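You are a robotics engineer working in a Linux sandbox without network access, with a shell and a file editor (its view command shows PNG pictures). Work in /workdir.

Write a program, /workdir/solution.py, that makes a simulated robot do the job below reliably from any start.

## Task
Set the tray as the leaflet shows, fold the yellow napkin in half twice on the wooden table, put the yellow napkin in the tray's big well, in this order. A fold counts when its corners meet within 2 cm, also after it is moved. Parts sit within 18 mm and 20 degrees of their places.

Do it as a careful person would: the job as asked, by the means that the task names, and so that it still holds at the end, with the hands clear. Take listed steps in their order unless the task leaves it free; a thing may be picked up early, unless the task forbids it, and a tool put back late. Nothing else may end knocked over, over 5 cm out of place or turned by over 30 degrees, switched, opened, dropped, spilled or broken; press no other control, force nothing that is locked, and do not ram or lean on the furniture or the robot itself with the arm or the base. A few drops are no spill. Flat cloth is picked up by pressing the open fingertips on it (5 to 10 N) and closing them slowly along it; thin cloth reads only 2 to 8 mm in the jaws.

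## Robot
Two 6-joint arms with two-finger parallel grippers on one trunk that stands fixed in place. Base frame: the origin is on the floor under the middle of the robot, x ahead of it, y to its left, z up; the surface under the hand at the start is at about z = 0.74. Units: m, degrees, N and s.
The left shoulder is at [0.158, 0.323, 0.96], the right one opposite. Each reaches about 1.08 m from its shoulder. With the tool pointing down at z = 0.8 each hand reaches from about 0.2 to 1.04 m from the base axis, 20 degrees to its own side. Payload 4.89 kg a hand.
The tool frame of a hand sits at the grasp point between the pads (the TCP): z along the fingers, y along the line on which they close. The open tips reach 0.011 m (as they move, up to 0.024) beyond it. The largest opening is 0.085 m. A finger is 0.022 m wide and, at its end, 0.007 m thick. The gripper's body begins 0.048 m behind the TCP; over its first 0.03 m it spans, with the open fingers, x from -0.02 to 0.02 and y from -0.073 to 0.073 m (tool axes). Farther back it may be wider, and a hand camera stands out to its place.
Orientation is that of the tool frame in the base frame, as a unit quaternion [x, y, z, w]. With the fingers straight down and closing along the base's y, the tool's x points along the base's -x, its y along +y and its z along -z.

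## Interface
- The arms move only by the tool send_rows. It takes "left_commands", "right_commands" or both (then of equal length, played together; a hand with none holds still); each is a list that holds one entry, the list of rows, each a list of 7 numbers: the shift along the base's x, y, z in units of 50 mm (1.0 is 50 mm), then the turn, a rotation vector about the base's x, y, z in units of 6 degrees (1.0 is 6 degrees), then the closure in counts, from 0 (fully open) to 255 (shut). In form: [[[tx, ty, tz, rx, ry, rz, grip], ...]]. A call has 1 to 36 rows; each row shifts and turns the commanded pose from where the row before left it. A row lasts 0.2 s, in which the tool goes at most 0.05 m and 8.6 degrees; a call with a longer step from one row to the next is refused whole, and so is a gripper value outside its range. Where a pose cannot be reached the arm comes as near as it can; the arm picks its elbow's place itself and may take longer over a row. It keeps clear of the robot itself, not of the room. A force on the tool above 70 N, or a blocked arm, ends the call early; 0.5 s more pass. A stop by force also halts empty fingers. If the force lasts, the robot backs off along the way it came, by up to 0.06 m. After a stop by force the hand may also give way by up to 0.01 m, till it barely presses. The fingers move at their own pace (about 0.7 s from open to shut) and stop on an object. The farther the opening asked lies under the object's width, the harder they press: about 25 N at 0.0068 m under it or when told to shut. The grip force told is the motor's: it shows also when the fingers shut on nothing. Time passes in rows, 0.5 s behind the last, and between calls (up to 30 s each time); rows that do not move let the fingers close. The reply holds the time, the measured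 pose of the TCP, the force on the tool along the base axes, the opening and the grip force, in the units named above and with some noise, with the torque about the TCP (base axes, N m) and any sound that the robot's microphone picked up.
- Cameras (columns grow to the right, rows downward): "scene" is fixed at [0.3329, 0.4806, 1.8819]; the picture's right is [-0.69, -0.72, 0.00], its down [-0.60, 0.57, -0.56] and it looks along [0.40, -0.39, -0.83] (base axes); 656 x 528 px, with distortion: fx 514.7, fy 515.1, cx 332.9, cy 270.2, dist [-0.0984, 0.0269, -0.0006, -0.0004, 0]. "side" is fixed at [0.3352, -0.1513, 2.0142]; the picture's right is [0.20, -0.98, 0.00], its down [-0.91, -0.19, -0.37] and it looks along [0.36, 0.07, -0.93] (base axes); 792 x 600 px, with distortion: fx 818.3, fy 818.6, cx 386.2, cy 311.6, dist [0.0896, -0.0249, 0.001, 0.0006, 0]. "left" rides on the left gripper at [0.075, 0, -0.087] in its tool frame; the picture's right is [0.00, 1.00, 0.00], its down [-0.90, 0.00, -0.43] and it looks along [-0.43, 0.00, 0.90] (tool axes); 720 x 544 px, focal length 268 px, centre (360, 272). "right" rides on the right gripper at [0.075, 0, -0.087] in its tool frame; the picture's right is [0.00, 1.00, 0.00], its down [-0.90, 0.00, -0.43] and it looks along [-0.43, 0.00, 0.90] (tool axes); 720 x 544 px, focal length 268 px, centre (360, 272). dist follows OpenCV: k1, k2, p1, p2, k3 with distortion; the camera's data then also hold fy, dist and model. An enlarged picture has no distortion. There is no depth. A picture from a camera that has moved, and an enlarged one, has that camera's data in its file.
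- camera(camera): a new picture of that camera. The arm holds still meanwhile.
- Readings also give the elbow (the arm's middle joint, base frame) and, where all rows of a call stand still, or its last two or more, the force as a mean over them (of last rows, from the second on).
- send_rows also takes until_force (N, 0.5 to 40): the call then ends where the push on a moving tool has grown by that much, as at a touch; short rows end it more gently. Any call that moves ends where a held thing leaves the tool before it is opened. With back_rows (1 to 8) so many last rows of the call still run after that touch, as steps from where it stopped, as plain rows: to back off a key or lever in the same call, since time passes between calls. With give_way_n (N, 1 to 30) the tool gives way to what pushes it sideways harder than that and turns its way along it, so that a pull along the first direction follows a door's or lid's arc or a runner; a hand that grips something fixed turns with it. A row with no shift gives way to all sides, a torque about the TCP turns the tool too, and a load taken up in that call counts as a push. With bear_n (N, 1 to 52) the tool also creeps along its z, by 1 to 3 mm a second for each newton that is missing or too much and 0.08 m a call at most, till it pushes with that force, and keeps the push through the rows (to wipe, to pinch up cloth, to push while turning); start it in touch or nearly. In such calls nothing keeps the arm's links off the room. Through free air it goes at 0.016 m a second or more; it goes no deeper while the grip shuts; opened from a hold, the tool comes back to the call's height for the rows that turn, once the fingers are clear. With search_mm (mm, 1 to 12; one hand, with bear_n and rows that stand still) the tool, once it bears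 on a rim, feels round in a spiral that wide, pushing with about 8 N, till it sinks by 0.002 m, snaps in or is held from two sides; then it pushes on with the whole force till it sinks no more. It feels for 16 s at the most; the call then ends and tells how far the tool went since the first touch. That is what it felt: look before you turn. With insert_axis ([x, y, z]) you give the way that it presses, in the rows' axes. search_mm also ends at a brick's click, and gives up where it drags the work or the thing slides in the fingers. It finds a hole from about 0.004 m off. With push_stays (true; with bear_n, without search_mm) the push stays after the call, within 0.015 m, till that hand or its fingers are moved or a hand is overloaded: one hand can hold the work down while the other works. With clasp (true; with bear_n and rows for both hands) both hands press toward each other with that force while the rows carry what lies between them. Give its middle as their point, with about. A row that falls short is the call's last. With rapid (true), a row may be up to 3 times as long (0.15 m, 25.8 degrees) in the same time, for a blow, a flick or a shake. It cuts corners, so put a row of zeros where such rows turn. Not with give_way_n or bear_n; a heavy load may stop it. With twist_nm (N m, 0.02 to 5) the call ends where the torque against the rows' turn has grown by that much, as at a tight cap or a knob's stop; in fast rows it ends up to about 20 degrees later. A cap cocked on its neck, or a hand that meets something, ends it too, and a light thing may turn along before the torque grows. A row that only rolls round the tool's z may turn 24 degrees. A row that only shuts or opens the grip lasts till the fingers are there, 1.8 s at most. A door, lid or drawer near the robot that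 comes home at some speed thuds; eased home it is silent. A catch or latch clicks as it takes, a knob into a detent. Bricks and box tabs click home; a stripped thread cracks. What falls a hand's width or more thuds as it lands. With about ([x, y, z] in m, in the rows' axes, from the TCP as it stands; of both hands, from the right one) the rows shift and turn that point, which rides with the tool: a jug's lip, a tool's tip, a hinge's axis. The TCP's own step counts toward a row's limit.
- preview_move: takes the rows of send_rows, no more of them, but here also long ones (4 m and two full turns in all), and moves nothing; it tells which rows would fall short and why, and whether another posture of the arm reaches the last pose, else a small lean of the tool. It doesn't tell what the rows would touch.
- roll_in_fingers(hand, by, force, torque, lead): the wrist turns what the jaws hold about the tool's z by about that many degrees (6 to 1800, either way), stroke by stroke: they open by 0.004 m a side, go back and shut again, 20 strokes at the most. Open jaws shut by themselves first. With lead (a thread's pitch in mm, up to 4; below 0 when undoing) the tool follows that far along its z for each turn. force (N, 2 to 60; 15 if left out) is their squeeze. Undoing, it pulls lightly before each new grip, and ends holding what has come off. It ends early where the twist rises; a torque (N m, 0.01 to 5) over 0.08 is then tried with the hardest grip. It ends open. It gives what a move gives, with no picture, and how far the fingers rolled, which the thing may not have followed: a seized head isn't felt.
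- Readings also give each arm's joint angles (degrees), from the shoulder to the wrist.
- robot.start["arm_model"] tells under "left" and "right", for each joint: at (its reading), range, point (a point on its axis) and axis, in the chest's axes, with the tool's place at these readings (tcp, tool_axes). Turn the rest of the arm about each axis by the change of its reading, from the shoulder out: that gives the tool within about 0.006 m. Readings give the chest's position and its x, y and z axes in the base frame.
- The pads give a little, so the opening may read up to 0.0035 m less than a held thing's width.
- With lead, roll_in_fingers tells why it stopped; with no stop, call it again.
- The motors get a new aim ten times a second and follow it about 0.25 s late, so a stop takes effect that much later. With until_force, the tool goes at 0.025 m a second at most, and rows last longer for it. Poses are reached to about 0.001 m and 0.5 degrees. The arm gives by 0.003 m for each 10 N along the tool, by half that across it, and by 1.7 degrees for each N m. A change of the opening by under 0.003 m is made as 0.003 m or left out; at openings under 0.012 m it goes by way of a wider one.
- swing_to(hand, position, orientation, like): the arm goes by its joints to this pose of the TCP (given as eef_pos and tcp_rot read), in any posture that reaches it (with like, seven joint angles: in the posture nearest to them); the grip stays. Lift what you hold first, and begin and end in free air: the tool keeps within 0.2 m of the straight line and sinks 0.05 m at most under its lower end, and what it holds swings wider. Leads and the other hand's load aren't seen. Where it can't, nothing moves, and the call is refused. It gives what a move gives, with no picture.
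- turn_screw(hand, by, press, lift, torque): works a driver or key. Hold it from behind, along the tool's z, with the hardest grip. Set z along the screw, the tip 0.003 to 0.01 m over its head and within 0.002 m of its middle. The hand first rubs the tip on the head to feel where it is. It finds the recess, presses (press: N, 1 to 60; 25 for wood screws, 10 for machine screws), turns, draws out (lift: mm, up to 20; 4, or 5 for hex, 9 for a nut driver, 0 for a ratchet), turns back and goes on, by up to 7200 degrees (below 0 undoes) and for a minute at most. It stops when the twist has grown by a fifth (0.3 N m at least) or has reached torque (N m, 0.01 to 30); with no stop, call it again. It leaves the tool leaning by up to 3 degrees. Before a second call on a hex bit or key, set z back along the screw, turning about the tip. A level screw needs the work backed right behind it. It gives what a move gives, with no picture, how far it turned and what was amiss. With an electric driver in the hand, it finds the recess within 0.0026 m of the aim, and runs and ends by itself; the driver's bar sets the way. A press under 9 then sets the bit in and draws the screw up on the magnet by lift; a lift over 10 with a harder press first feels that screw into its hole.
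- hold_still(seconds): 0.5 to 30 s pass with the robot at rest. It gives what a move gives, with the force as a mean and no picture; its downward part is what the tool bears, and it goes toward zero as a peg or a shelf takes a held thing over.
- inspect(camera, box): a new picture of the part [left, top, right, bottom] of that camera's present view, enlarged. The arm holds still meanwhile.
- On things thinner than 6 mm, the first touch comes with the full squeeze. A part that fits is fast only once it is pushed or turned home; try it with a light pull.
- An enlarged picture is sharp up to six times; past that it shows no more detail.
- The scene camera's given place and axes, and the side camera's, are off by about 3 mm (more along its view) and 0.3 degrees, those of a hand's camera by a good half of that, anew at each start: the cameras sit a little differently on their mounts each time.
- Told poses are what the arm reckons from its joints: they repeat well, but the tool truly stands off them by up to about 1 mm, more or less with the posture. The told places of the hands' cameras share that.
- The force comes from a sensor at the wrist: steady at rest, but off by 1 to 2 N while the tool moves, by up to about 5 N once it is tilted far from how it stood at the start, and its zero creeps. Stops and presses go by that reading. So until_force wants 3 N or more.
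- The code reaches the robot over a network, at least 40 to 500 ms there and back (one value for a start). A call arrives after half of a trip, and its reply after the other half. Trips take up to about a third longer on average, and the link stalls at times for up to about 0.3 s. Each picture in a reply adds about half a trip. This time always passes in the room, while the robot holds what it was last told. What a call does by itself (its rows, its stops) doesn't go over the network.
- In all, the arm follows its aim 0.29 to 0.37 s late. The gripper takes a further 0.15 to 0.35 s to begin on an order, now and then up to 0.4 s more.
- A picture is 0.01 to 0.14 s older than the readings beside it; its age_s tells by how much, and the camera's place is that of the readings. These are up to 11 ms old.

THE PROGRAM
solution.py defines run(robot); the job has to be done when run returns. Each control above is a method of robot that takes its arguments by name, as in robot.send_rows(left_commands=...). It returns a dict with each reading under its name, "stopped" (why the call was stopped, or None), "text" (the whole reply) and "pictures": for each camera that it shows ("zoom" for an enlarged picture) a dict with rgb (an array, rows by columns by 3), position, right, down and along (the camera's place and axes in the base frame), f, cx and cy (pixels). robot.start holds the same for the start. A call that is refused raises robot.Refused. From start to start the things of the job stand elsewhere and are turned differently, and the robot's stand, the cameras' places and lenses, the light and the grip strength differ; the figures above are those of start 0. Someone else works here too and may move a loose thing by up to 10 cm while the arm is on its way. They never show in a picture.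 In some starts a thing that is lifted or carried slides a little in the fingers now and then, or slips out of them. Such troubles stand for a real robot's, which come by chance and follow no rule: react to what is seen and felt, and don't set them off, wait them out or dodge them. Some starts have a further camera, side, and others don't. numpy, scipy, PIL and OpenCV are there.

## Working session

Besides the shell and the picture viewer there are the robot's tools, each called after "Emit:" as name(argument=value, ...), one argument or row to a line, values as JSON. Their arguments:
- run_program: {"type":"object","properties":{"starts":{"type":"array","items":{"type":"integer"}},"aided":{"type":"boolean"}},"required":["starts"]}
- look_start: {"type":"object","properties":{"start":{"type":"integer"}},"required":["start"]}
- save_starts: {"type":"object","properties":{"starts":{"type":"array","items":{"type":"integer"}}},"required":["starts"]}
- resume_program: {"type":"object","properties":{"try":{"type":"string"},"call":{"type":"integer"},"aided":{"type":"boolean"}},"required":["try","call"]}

Start 0 reads:
time_s: 0.0
left_eef_pos: [0.4058, 0.581, 0.9832]
left_tcp_rot: [0.0, 1.0, 0.0, 0.0]
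left_ft_force: [0.0, 0.0, 0.0]
left_torque: [0.0, 0.0, 0.0]
left_gripper_width: 0.0852
left_gripper_force: 0.1
left_joint angles: [-45.5, -14.5, 0.0, 126.4, 111.9, 90.0, -45.5]
left_elbow: [-0.0101, 0.339, 1.3709]
right_eef_pos: [0.6745, -0.3842, 1.056]
right_tcp_rot: [0.0, 1.0, -0.001, 0.0]
right_ft_force: [0.0, 0.0, 0.0]
right_torque: [0.0, 0.0, 0.0]
right_gripper_width: 0.0852
right_gripper_force: 0.0
right_joint angles: [-9.2, 15.7, 0.0, 84.7, 100.5, 90.1, -9.2]
right_elbow: [0.1751, -0.431, 1.3689]
chest position: [0.0, 0.0, 0.9601]
chest axes: [[1.0, 0.0, 0.0], [0.0, 1.0, 0.0], [0.0, 0.0, 1.0]]
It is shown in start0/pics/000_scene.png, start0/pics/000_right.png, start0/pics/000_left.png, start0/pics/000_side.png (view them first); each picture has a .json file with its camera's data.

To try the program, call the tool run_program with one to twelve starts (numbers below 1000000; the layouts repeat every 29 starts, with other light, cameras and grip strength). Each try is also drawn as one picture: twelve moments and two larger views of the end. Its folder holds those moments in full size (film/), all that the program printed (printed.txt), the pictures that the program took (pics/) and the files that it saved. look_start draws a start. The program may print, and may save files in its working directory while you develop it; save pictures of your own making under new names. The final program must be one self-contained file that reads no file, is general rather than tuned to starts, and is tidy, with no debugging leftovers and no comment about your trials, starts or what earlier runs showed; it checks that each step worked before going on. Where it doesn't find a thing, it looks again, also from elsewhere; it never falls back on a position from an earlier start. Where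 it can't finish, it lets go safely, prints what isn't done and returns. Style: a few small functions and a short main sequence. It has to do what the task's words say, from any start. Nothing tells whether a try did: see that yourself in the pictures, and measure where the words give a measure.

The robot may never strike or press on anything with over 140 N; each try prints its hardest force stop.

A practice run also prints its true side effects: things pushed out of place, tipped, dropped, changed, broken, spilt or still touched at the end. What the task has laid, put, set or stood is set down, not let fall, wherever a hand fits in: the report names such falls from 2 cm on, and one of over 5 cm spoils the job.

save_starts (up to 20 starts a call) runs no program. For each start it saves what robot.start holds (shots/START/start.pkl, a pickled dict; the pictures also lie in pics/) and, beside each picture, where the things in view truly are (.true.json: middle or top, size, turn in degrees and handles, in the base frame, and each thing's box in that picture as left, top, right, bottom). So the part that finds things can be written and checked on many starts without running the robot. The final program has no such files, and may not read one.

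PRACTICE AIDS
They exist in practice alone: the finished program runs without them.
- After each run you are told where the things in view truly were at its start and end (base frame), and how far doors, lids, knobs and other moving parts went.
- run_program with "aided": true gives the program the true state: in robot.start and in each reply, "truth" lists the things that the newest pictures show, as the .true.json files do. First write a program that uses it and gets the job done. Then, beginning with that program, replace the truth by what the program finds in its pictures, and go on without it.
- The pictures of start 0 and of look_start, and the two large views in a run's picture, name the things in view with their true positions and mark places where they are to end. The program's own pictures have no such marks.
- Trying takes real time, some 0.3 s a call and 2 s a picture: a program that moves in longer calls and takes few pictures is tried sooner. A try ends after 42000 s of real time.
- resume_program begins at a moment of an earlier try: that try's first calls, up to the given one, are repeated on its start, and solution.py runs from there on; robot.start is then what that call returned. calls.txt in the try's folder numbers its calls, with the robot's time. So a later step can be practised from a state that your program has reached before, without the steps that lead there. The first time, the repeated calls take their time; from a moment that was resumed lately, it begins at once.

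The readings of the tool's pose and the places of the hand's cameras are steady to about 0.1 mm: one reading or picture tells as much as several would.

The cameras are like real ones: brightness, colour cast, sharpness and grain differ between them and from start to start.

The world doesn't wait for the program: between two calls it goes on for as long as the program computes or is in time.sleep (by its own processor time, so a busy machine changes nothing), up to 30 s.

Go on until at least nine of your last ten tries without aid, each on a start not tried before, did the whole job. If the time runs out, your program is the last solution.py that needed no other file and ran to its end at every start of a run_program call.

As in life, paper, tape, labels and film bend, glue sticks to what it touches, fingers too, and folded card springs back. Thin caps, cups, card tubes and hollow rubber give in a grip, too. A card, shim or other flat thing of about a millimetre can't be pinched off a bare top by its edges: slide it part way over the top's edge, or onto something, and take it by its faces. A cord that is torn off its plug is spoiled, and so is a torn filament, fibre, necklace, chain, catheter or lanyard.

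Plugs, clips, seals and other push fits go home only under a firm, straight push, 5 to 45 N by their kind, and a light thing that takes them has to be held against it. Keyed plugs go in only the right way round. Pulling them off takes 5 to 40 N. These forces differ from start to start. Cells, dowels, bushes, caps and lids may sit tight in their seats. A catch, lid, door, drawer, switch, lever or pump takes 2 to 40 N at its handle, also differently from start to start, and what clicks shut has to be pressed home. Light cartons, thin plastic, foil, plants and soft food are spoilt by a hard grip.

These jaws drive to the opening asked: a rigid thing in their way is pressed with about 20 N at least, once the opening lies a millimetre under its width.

```bash
cd /workdir; ls -laR . | head -50; cat start0/pics/*.json; nproc; python3 -c "import cv2, scipy, numpy; print(cv2.__version__, scipy.__version__, numpy.__version__)"
```

```text
.:
total 16
drwxr-xr-x  4 agent agent 4096 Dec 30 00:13 .
drwxr-xr-x 22 root  root  4096 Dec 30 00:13 ..
drwxr-xr-x  2 agent agent 4096 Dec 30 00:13 pics
drwxr-xr-x  3 agent agent 4096 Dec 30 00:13 start0

./pics:
total 8
drwxr-xr-x 2 agent agent 4096 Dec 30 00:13 .
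drwxr-xr-x 4 agent agent 4096 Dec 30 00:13 ..

./start0:
total 12
drwxr-xr-x 3 agent agent 4096 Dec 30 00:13 .
drwxr-xr-x 4 agent agent 4096 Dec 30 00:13 ..
drwxr-xr-x 2 agent agent 4096 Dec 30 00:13 pics

./start0/pics:
total 1940
drwxr-xr-x 2 agent agent   4096 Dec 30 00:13 .
drwxr-xr-x 3 agent agent   4096 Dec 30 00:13 ..
-rw-r--r-- 1 agent agent    195 Jan  1  1970 000_left.json
-rw-r--r-- 1 agent agent 401637 Jan  1  1970 000_left.png
-rw-r--r-- 1 agent agent    197 Jan  1  1970 000_right.json
-rw-r--r-- 1 agent agent 466409 Jan  1  1970 000_right.png
-rw-r--r-- 1 agent agent    279 Jan  1  1970 000_scene.json
-rw-r--r-- 1 agent agent 407301 Jan  1  1970 000_scene.png
-rw-r--r-- 1 agent agent    276 Jan  1  1970 000_side.json
-rw-r--r-- 1 agent agent 677610 Jan  1  1970 000_side.png
{"position": [0.3311, 0.5806, 1.0702], "right": [-0.0007, 1.0, 0.0019], "down": [0.9028, -0.0002, 0.4299], "along": [0.4299, 0.002, -0.9028], "f": 267.7, "cx": 360.0, "cy": 272.0, "age_s": 0.028}{"position": [0.5993, -0.3834, 1.1426], "right": [-0.0004, 1.0, -0.0006], "down": [0.9028, 0.0007, 0.4301], "along": [0.4301, -0.0004, -0.9028], "f": 267.7, "cx": 360.0, "cy": 272.0, "age_s": 0.04}{"position": [0.3329, 0.4806, 1.8819], "right": [-0.6932, -0.7208, 0.0], "down": [-0.5973, 0.5745, -0.5597], "along": [0.4034, -0.3879, -0.8287], "f": 514.7, "cx": 332.9, "cy": 270.2, "fy": 515.1, "dist": [-0.0984, 0.0269, -0.0006, -0.0004, 0], "model": "radial", "age_s": 0.041}{"position": [0.3352, -0.1513, 2.0142], "right": [0.2003, -0.9797, 0.0], "down": [-0.9109, -0.1862, -0.3683], "along": [0.3608, 0.0738, -0.9297], "f": 818.3, "cx": 386.2, "cy": 311.6, "fy": 818.6, "dist": [0.0896, -0.0249, 0.001, 0.0006, 0], "model": "radial", "age_s": 0.028}2
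4.12.0 1.16.1 2.3.5
```

View /workdir/start0/pics/000_scene.png

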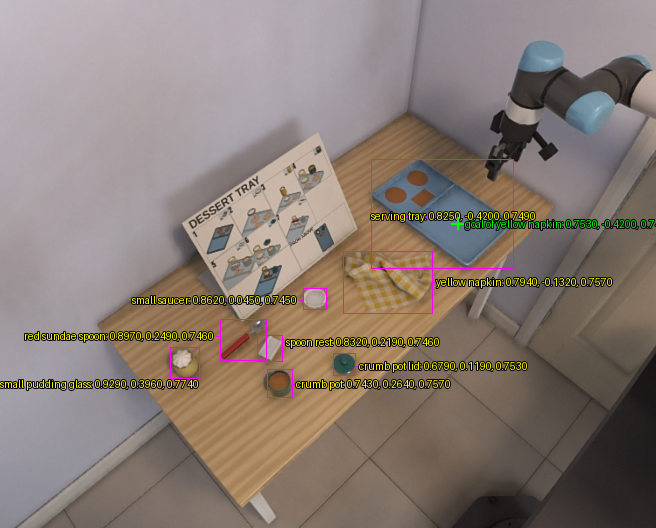

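View /workdir/start0/pics/000_side.png

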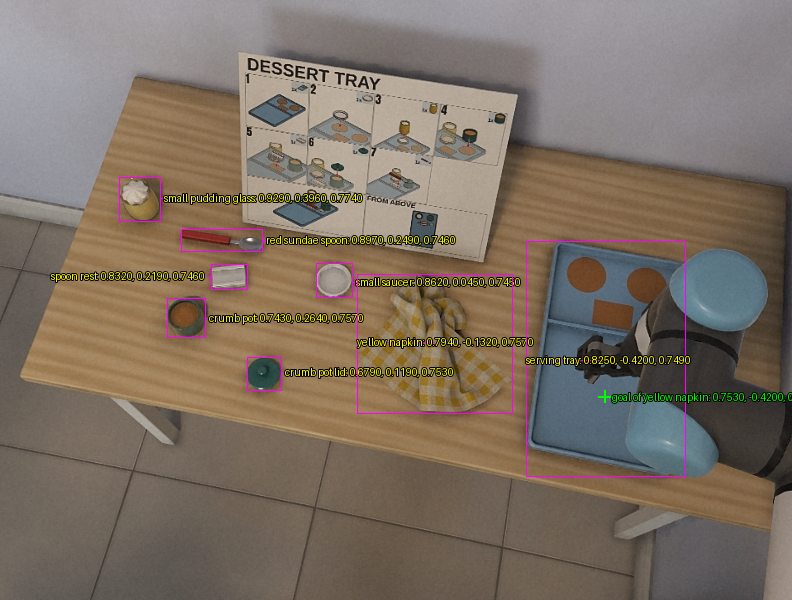

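View /workdir/start0/pics/000_left.png

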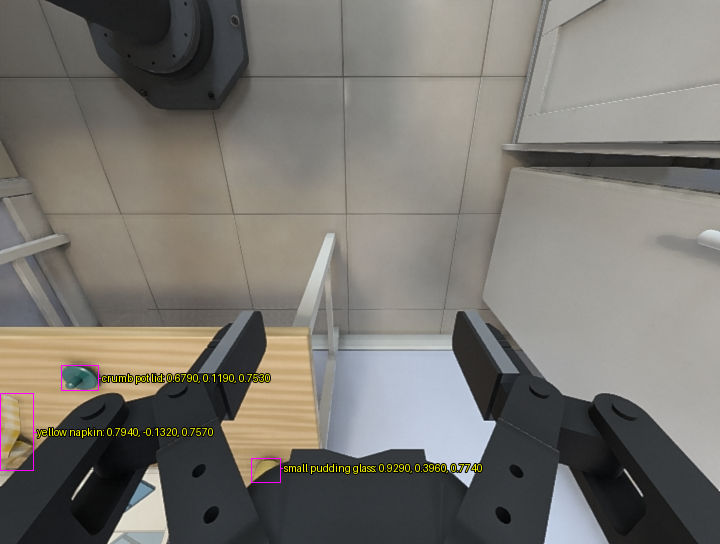

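View /workdir/start0/pics/000_right.png

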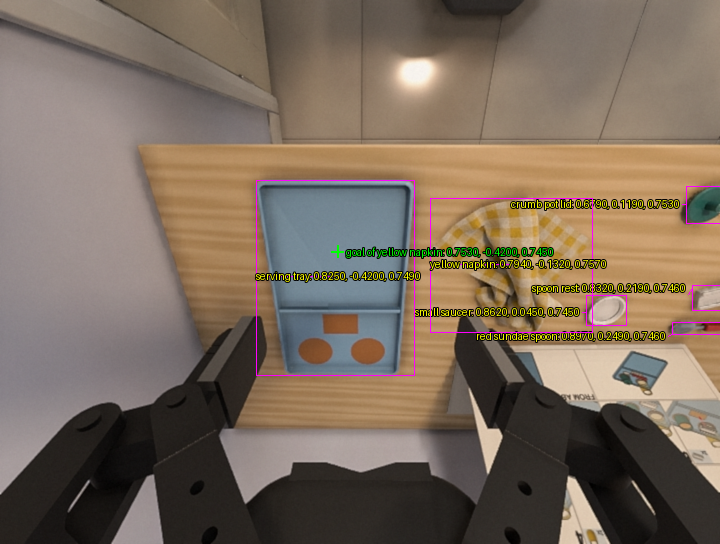

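Emit:
save_starts(
  starts=[0,1,2,3,4,5,6,7,8,9,10,11,12,13,14,15,16,17,18,19],
)

```text
shots/0: start.pkl, pics/000_scene.true.json, pics/000_right.true.json, pics/000_left.true.json, pics/000_side.true.json
shots/1: start.pkl, pics/000_scene.true.json, pics/000_right.true.json, pics/000_left.true.json, pics/000_side.true.json
shots/2: start.pkl, pics/000_scene.true.json, pics/000_right.true.json, pics/000_left.true.json, pics/000_side.true.json
shots/3: start.pkl, pics/000_scene.true.json, pics/000_right.true.json, pics/000_left.true.json, pics/000_side.true.json
shots/4: start.pkl, pics/000_scene.true.json, pics/000_right.true.json, pics/000_left.true.json, pics/000_side.true.json
shots/5: start.pkl, pics/000_scene.true.json, pics/000_right.true.json, pics/000_left.true.json, pics/000_side.true.json
shots/6: start.pkl, pics/000_scene.true.json, pics/000_right.true.json, pics/000_left.true.json, pics/000_side.true.json
shots/7: start.pkl, pics/000_scene.true.json, pics/000_right.true.json, pics/000_left.true.json, pics/000_side.true.json
shots/8: start.pkl, pics/000_scene.true.json, pics/000_right.true.json, pics/000_left.true.json, pics/000_side.true.json
shots/9: start.pkl, pics/000_scene.true.json, pics/000_right.true.json, pics/000_left.true.json, pics/000_side.true.json
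shots/10: start.pkl, pics/000_scene.true.json, pics/000_right.true.json, pics/000_left.true.json, pics/000_side.true.json
shots/11: start.pkl, pics/000_scene.true.json, pics/000_right.true.json, pics/000_left.true.json, pics/000_side.true.json
shots/12: start.pkl, pics/000_scene.true.json, pics/000_right.true.json, pics/000_left.true.json, pics/000_side.true.json
shots/13: start.pkl, pics/000_scene.true.json, pics/000_right.true.json, pics/000_left.true.json, pics/000_side.true.json
shots/14: start.pkl, pics/000_scene.true.json, pics/000_right.true.json, pics/000_left.true.json, pics/000_side.true.json
shots/15: start.pkl, pics/000_scene.true.json, pics/000_right.true.json, pics/000_left.true.json, pics/000_side.true.json
shots/16: start.pkl, pics/000_scene.true.json, pics/000_right.true.json, pics/000_left.true.json, pics/000_side.true.json
shots/17: start.pkl, pics/000_scene.true.json, pics/000_right.true.json, pics/000_left.true.json, pics/000_side.true.json
shots/18: start.pkl, pics/000_scene.true.json, pics/000_right.true.json, pics/000_left.true.json, pics/000_side.true.json
shots/19: start.pkl, pics/000_scene.true.json, pics/000_right.true.json, pics/000_left.true.json, pics/000_side.true.json
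```

```bash
cd /workdir; ls shots/0 shots/0/pics; cat shots/0/pics/000_scene.true.json; echo; python3 -c "
import pickle
s=pickle.load(open('shots/0/start.pkl','rb'))
for k,v in s.items():
    if k=='pictures':
        for c,p in v.items(): print(c,{a:(b if a!='rgb' else b.shape) for a,b in p.items()})
    else: print(repr(k),repr(v))
"
```

```text
shots/0:
pics
start.pkl

shots/0/pics:
000_left.json
000_left.png
000_left.true.json
000_right.json
000_right.png
000_right.true.json
000_scene.json
000_scene.png
000_scene.true.json
000_side.json
000_side.png
000_side.true.json
{"time_s": 0.0, "things": [{"name": "small saucer", "centre": [0.862, 0.045, 0.745], "size": [0.06, 0.06, 0.009], "yaw": 106.0, "tilt": 0, "foot_top_z": [0.74, 0.749], "box": [303, 288, 326, 309]}, {"name": "small pudding glass", "centre": [0.929, 0.396, 0.774], "size": [0.056, 0.056, 0.068], "yaw": 19.0, "tilt": 0, "foot_top_z": [0.74, 0.808], "box": [170, 347, 199, 378]}, {"name": "crumb pot", "centre": [0.743, 0.264, 0.757], "size": [0.054, 0.054, 0.035], "yaw": -49.0, "tilt": 0, "foot_top_z": [0.74, 0.775], "box": [267, 369, 292, 397]}, {"name": "spoon rest", "centre": [0.832, 0.219, 0.746], "size": [0.056, 0.036, 0.013], "yaw": -71.0, "tilt": 0, "foot_top_z": [0.74, 0.753], "box": [257, 335, 282, 361]}, {"name": "crumb pot lid", "centre": [0.679, 0.119, 0.753], "size": [0.054, 0.054, 0.026], "yaw": -175.0, "tilt": 0, "foot_top_z": [0.74, 0.766], "box": [333, 353, 355, 375]}, {"name": "red sundae spoon", "centre": [0.897, 0.249, 0.746], "size": [0.141, 0.028, 0.012], "yaw": -88.0, "tilt": 0, "foot_top_z": [0.74, 0.752], "box": [220, 319, 266, 360]}, {"name": "yellow napkin", "centre": [0.794, -0.132, 0.757], "corners": [[0.737, -0.022, 0.742], [0.667, -0.151, 0.76], [0.75, -0.274, 0.741], [0.89,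 -0.097, 0.768]], "top_z": 0.8, "own_corners": [[0.835, -0.115, 0.741], [0.862, -0.163, 0.75], [0.75, -0.274, 0.741], [0.737, -0.022, 0.742]], "lies_open": 0.34, "box": [343, 251, 432, 313]}, {"name": "wooden table", "top": [0.898, -0.095, 0.74], "size": [1.17, 0.575], "yaw": -90.0}, {"name": "tray's big well", "top": [0.753, -0.42, 0.745], "size": [0.208, 0.204], "yaw": -90.0}, {"name": "serving tray", "centre": [0.825, -0.42, 0.749], "size": [0.22, 0.36, 0.018], "yaw": -90.0, "tilt": 0, "foot_top_z": [0.74, 0.758], "box": [371, 159, 513, 268]}]}
'stopped' None
'text' 'time_s: 0.0\nleft_eef_pos: [0.4058, 0.581, 0.9832]\nleft_tcp_rot: [0.0, 1.0, 0.0, 0.0]\nleft_ft_force: [0.0, 0.0, 0.0]\nleft_torque: [0.0, 0.0, 0.0]\nleft_gripper_width: 0.0852\nleft_gripper_force: 0.1\nleft_joint angles: [-45.5, -14.5, 0.0, 126.4, 111.9, 90.0, -45.5]\nleft_elbow: [-0.0101, 0.339, 1.3709]\nright_eef_pos: [0.6745, -0.3842, 1.056]\nright_tcp_rot: [0.0, 1.0, -0.001, 0.0]\nright_ft_force: [0.0, 0.0, 0.0]\nright_torque: [0.0, 0.0, 0.0]\nright_gripper_width: 0.0852\nright_gripper_force: 0.0\nright_joint angles: [-9.2, 15.7, 0.0, 84.7, 100.5, 90.1, -9.2]\nright_elbow: [0.1751, -0.431, 1.3689]\nchest position: [0.0, 0.0, 0.9601]\nchest axes: [[1.0, 0.0, 0.0], [0.0, 1.0, 0.0], [0.0, 0.0, 1.0]]'
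'time_s' 0.0
'left_eef_pos' [0.4058, 0.581, 0.9832]
'left_tcp_rot' [0.0, 1.0, 0.0, 0.0]
'left_ft_force' [0.0, 0.0, 0.0]
'left_torque' [0.0, 0.0, 0.0]
'left_gripper_width' 0.0852
'left_gripper_force' 0.1
'left_joint angles' [-45.5, -14.5, 0.0, 126.4, 111.9, 90.0, -45.5]
'left_elbow' [-0.0101, 0.339, 1.3709]
'right_eef_pos' [0.6745, -0.3842, 1.056]
'right_tcp_rot' [0.0, 1.0, -0.001, 0.0]
'right_ft_force' [0.0, 0.0, 0.0]
'right_torque' [0.0, 0.0, 0.0]
'right_gripper_width' 0.0852
'right_gripper_force' 0.0
'right_joint angles' [-9.2, 15.7, 0.0, 84.7, 100.5, 90.1, -9.2]
'right_elbow' [0.1751, -0.431, 1.3689]
'chest position' [0.0, 0.0, 0.9601]
'chest axes' [[1.0, 0.0, 0.0], [0.0, 1.0, 0.0], [0.0, 0.0, 1.0]]
scene {'position': array([0.3329, 0.4806, 1.8819]), 'right': array([-0.6932, -0.7208,  0.    ]), 'down': array([-0.5973,  0.5745, -0.5597]), 'along': array([ 0.4034, -0.3879, -0.8287]), 'f': 514.7, 'cx': 332.9, 'cy': 270.2, 'fy': 515.1, 'dist': array([-0.0984,  0.0269, -0.0006, -0.0004,  0.    ]), 'model': 'radial', 'age_s': 0.041, 'rgb': (528, 656, 3)}
right {'position': array([ 0.5993, -0.3834,  1.1426]), 'right': array([-4.e-04,  1.e+00, -6.e-04]), 'down': array([9.028e-01, 7.000e-04, 4.301e-01]), 'along': array([ 4.301e-01, -4.000e-04, -9.028e-01]), 'f': 267.7, 'cx': 360.0, 'cy': 272.0, 'age_s': 0.04, 'rgb': (544, 720, 3)}
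left {'position': array([0.3311, 0.5806, 1.0702]), 'right': array([-7.0e-04,  1.0e+00,  1.9e-03]), 'down': array([ 9.028e-01, -2.000e-04,  4.299e-01]), 'along': array([ 0.4299,  0.002 , -0.9028]), 'f': 267.7, 'cx': 360.0, 'cy': 272.0, 'age_s': 0.028, 'rgb': (544, 720, 3)}
side {'position': array([ 0.3352, -0.1513,  2.0142]), 'right': array([ 0.2003, -0.9797,  0.    ]), 'down': array([-0.9109, -0.1862, -0.3683]), 'along': array([ 0.3608,  0.0738, -0.9297]), 'f': 818.3, 'cx': 386.2, 'cy': 311.6, 'fy': 818.6, 'dist': array([ 0.0896, -0.0249,  0.001 ,  0.0006,  0.    ]), 'model': 'radial', 'age_s': 0.028, 'rgb': (600, 792, 3)}
'arm_model' {'left': {'at': [-45.5, -14.53, 0.0, 126.42, 111.91, 90.01, -45.48], 'range': [[-170.0, 170.0], [-95.0, 112.0], [0.0, 0.0], [2.0, 164.0], [-66.0, 273.0], [-170.0, 170.0], [-175.0, 175.0]], 'point': [[0.06, 0.42, 0.0], [0.1584, 0.3233, 0.0], [0.1584, 0.3233, 0.0], [-0.0097, 0.3391, 0.4114], [0.2452, 0.5985, 0.2653], [0.3358, 0.5095, 0.2653], [0.4059, 0.5808, 0.1653]], 'axis': [[0.0, 0.0, -1.0], [-0.7132, 0.7009, 0.0], [0.0, 0.0, 0.0], [-0.7132, 0.7009, 0.0], [0.7132, -0.7009, 0.0], [0.7009, 0.7132, 0.0004], [-0.0001, -0.0004, 1.0]], 'slides': [False, False, False, False, False, False, False], 'tcp': [0.4059, 0.5809, 0.0233], 'tool_axes': [[-1.0, -0.0003, -0.0001], [-0.0003, 1.0, 0.0004], [0.0001, 0.0004, -1.0]]}, 'right': {'at': [-9.19, 15.72, 0.0, 84.73, 100.49, 90.11, -9.21], 'range': [[-170.0, 170.0], [-95.0, 112.0], [0.0, 0.0], [2.0, 164.0], [-66.0, 273.0], [-170.0, 170.0], [-175.0, 175.0]], 'point': [[0.06, -0.42, 0.0], [0.0821, -0.2838, 0.0], [0.0821, -0.2838, 0.0], [0.1748, -0.4315, 0.4091], [0.5553, -0.4931, 0.338], [0.5756, -0.3677, 0.338], [0.6744, -0.3839, 0.238]], 'axis': [[0.0, 0.0, 1.0], [0.1598, 0.9872, 0.0], [0.0, 0.0, 0.0],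 [0.1598, 0.9872, 0.0], [-0.1598, -0.9872, 0.0], [-0.9872, 0.1598, -0.0006], [0.0003, -0.0019, -1.0]], 'slides': [False, False, False, False, False, False, False], 'tcp': [0.6744, -0.3842, 0.096], 'tool_axes': [[-1.0, -0.0003, -0.0003], [-0.0003, 1.0, -0.0019], [0.0003, -0.0019, -1.0]]}}
```

```bash
cd /workdir; cat > mont.py <<'E'
import pickle,cv2,numpy as np,sys
def mont(ims,cols,name,scale=1):
    h=max(i.shape[0] for i in ims);w=max(i.shape[1] for i in ims)
    rows=(len(ims)+cols-1)//cols
    M=np.zeros((rows*h,cols*w,3),np.uint8)
    for k,i in enumerate(ims):
        M[k//cols*h:k//cols*h+i.shape[0],k%cols*w:k%cols*w+i.shape[1]]=i
    if scale!=1: M=cv2.resize(M,None,fx=scale,fy=scale,interpolation=cv2.INTER_AREA)
    cv2.imwrite(name,M[...,::-1])
if __name__=='__main__':
    for a in (0,1):
        ims=[]
        for s in range(1+a*9,10+a*9):
            S=pickle.load(open(f'shots/{s}/start.pkl','rb'))
            im=S['pictures']['scene']['rgb'].copy()
            cv2.putText(im,str(s)+' '+str('side' in S['pictures']),(5,25),0,1,(255,0,0),2)
            ims.append(im)
        mont(ims,3,f'/tmp/m{a}.png')
E
python3 mont.py
```

```text
(no output)
```

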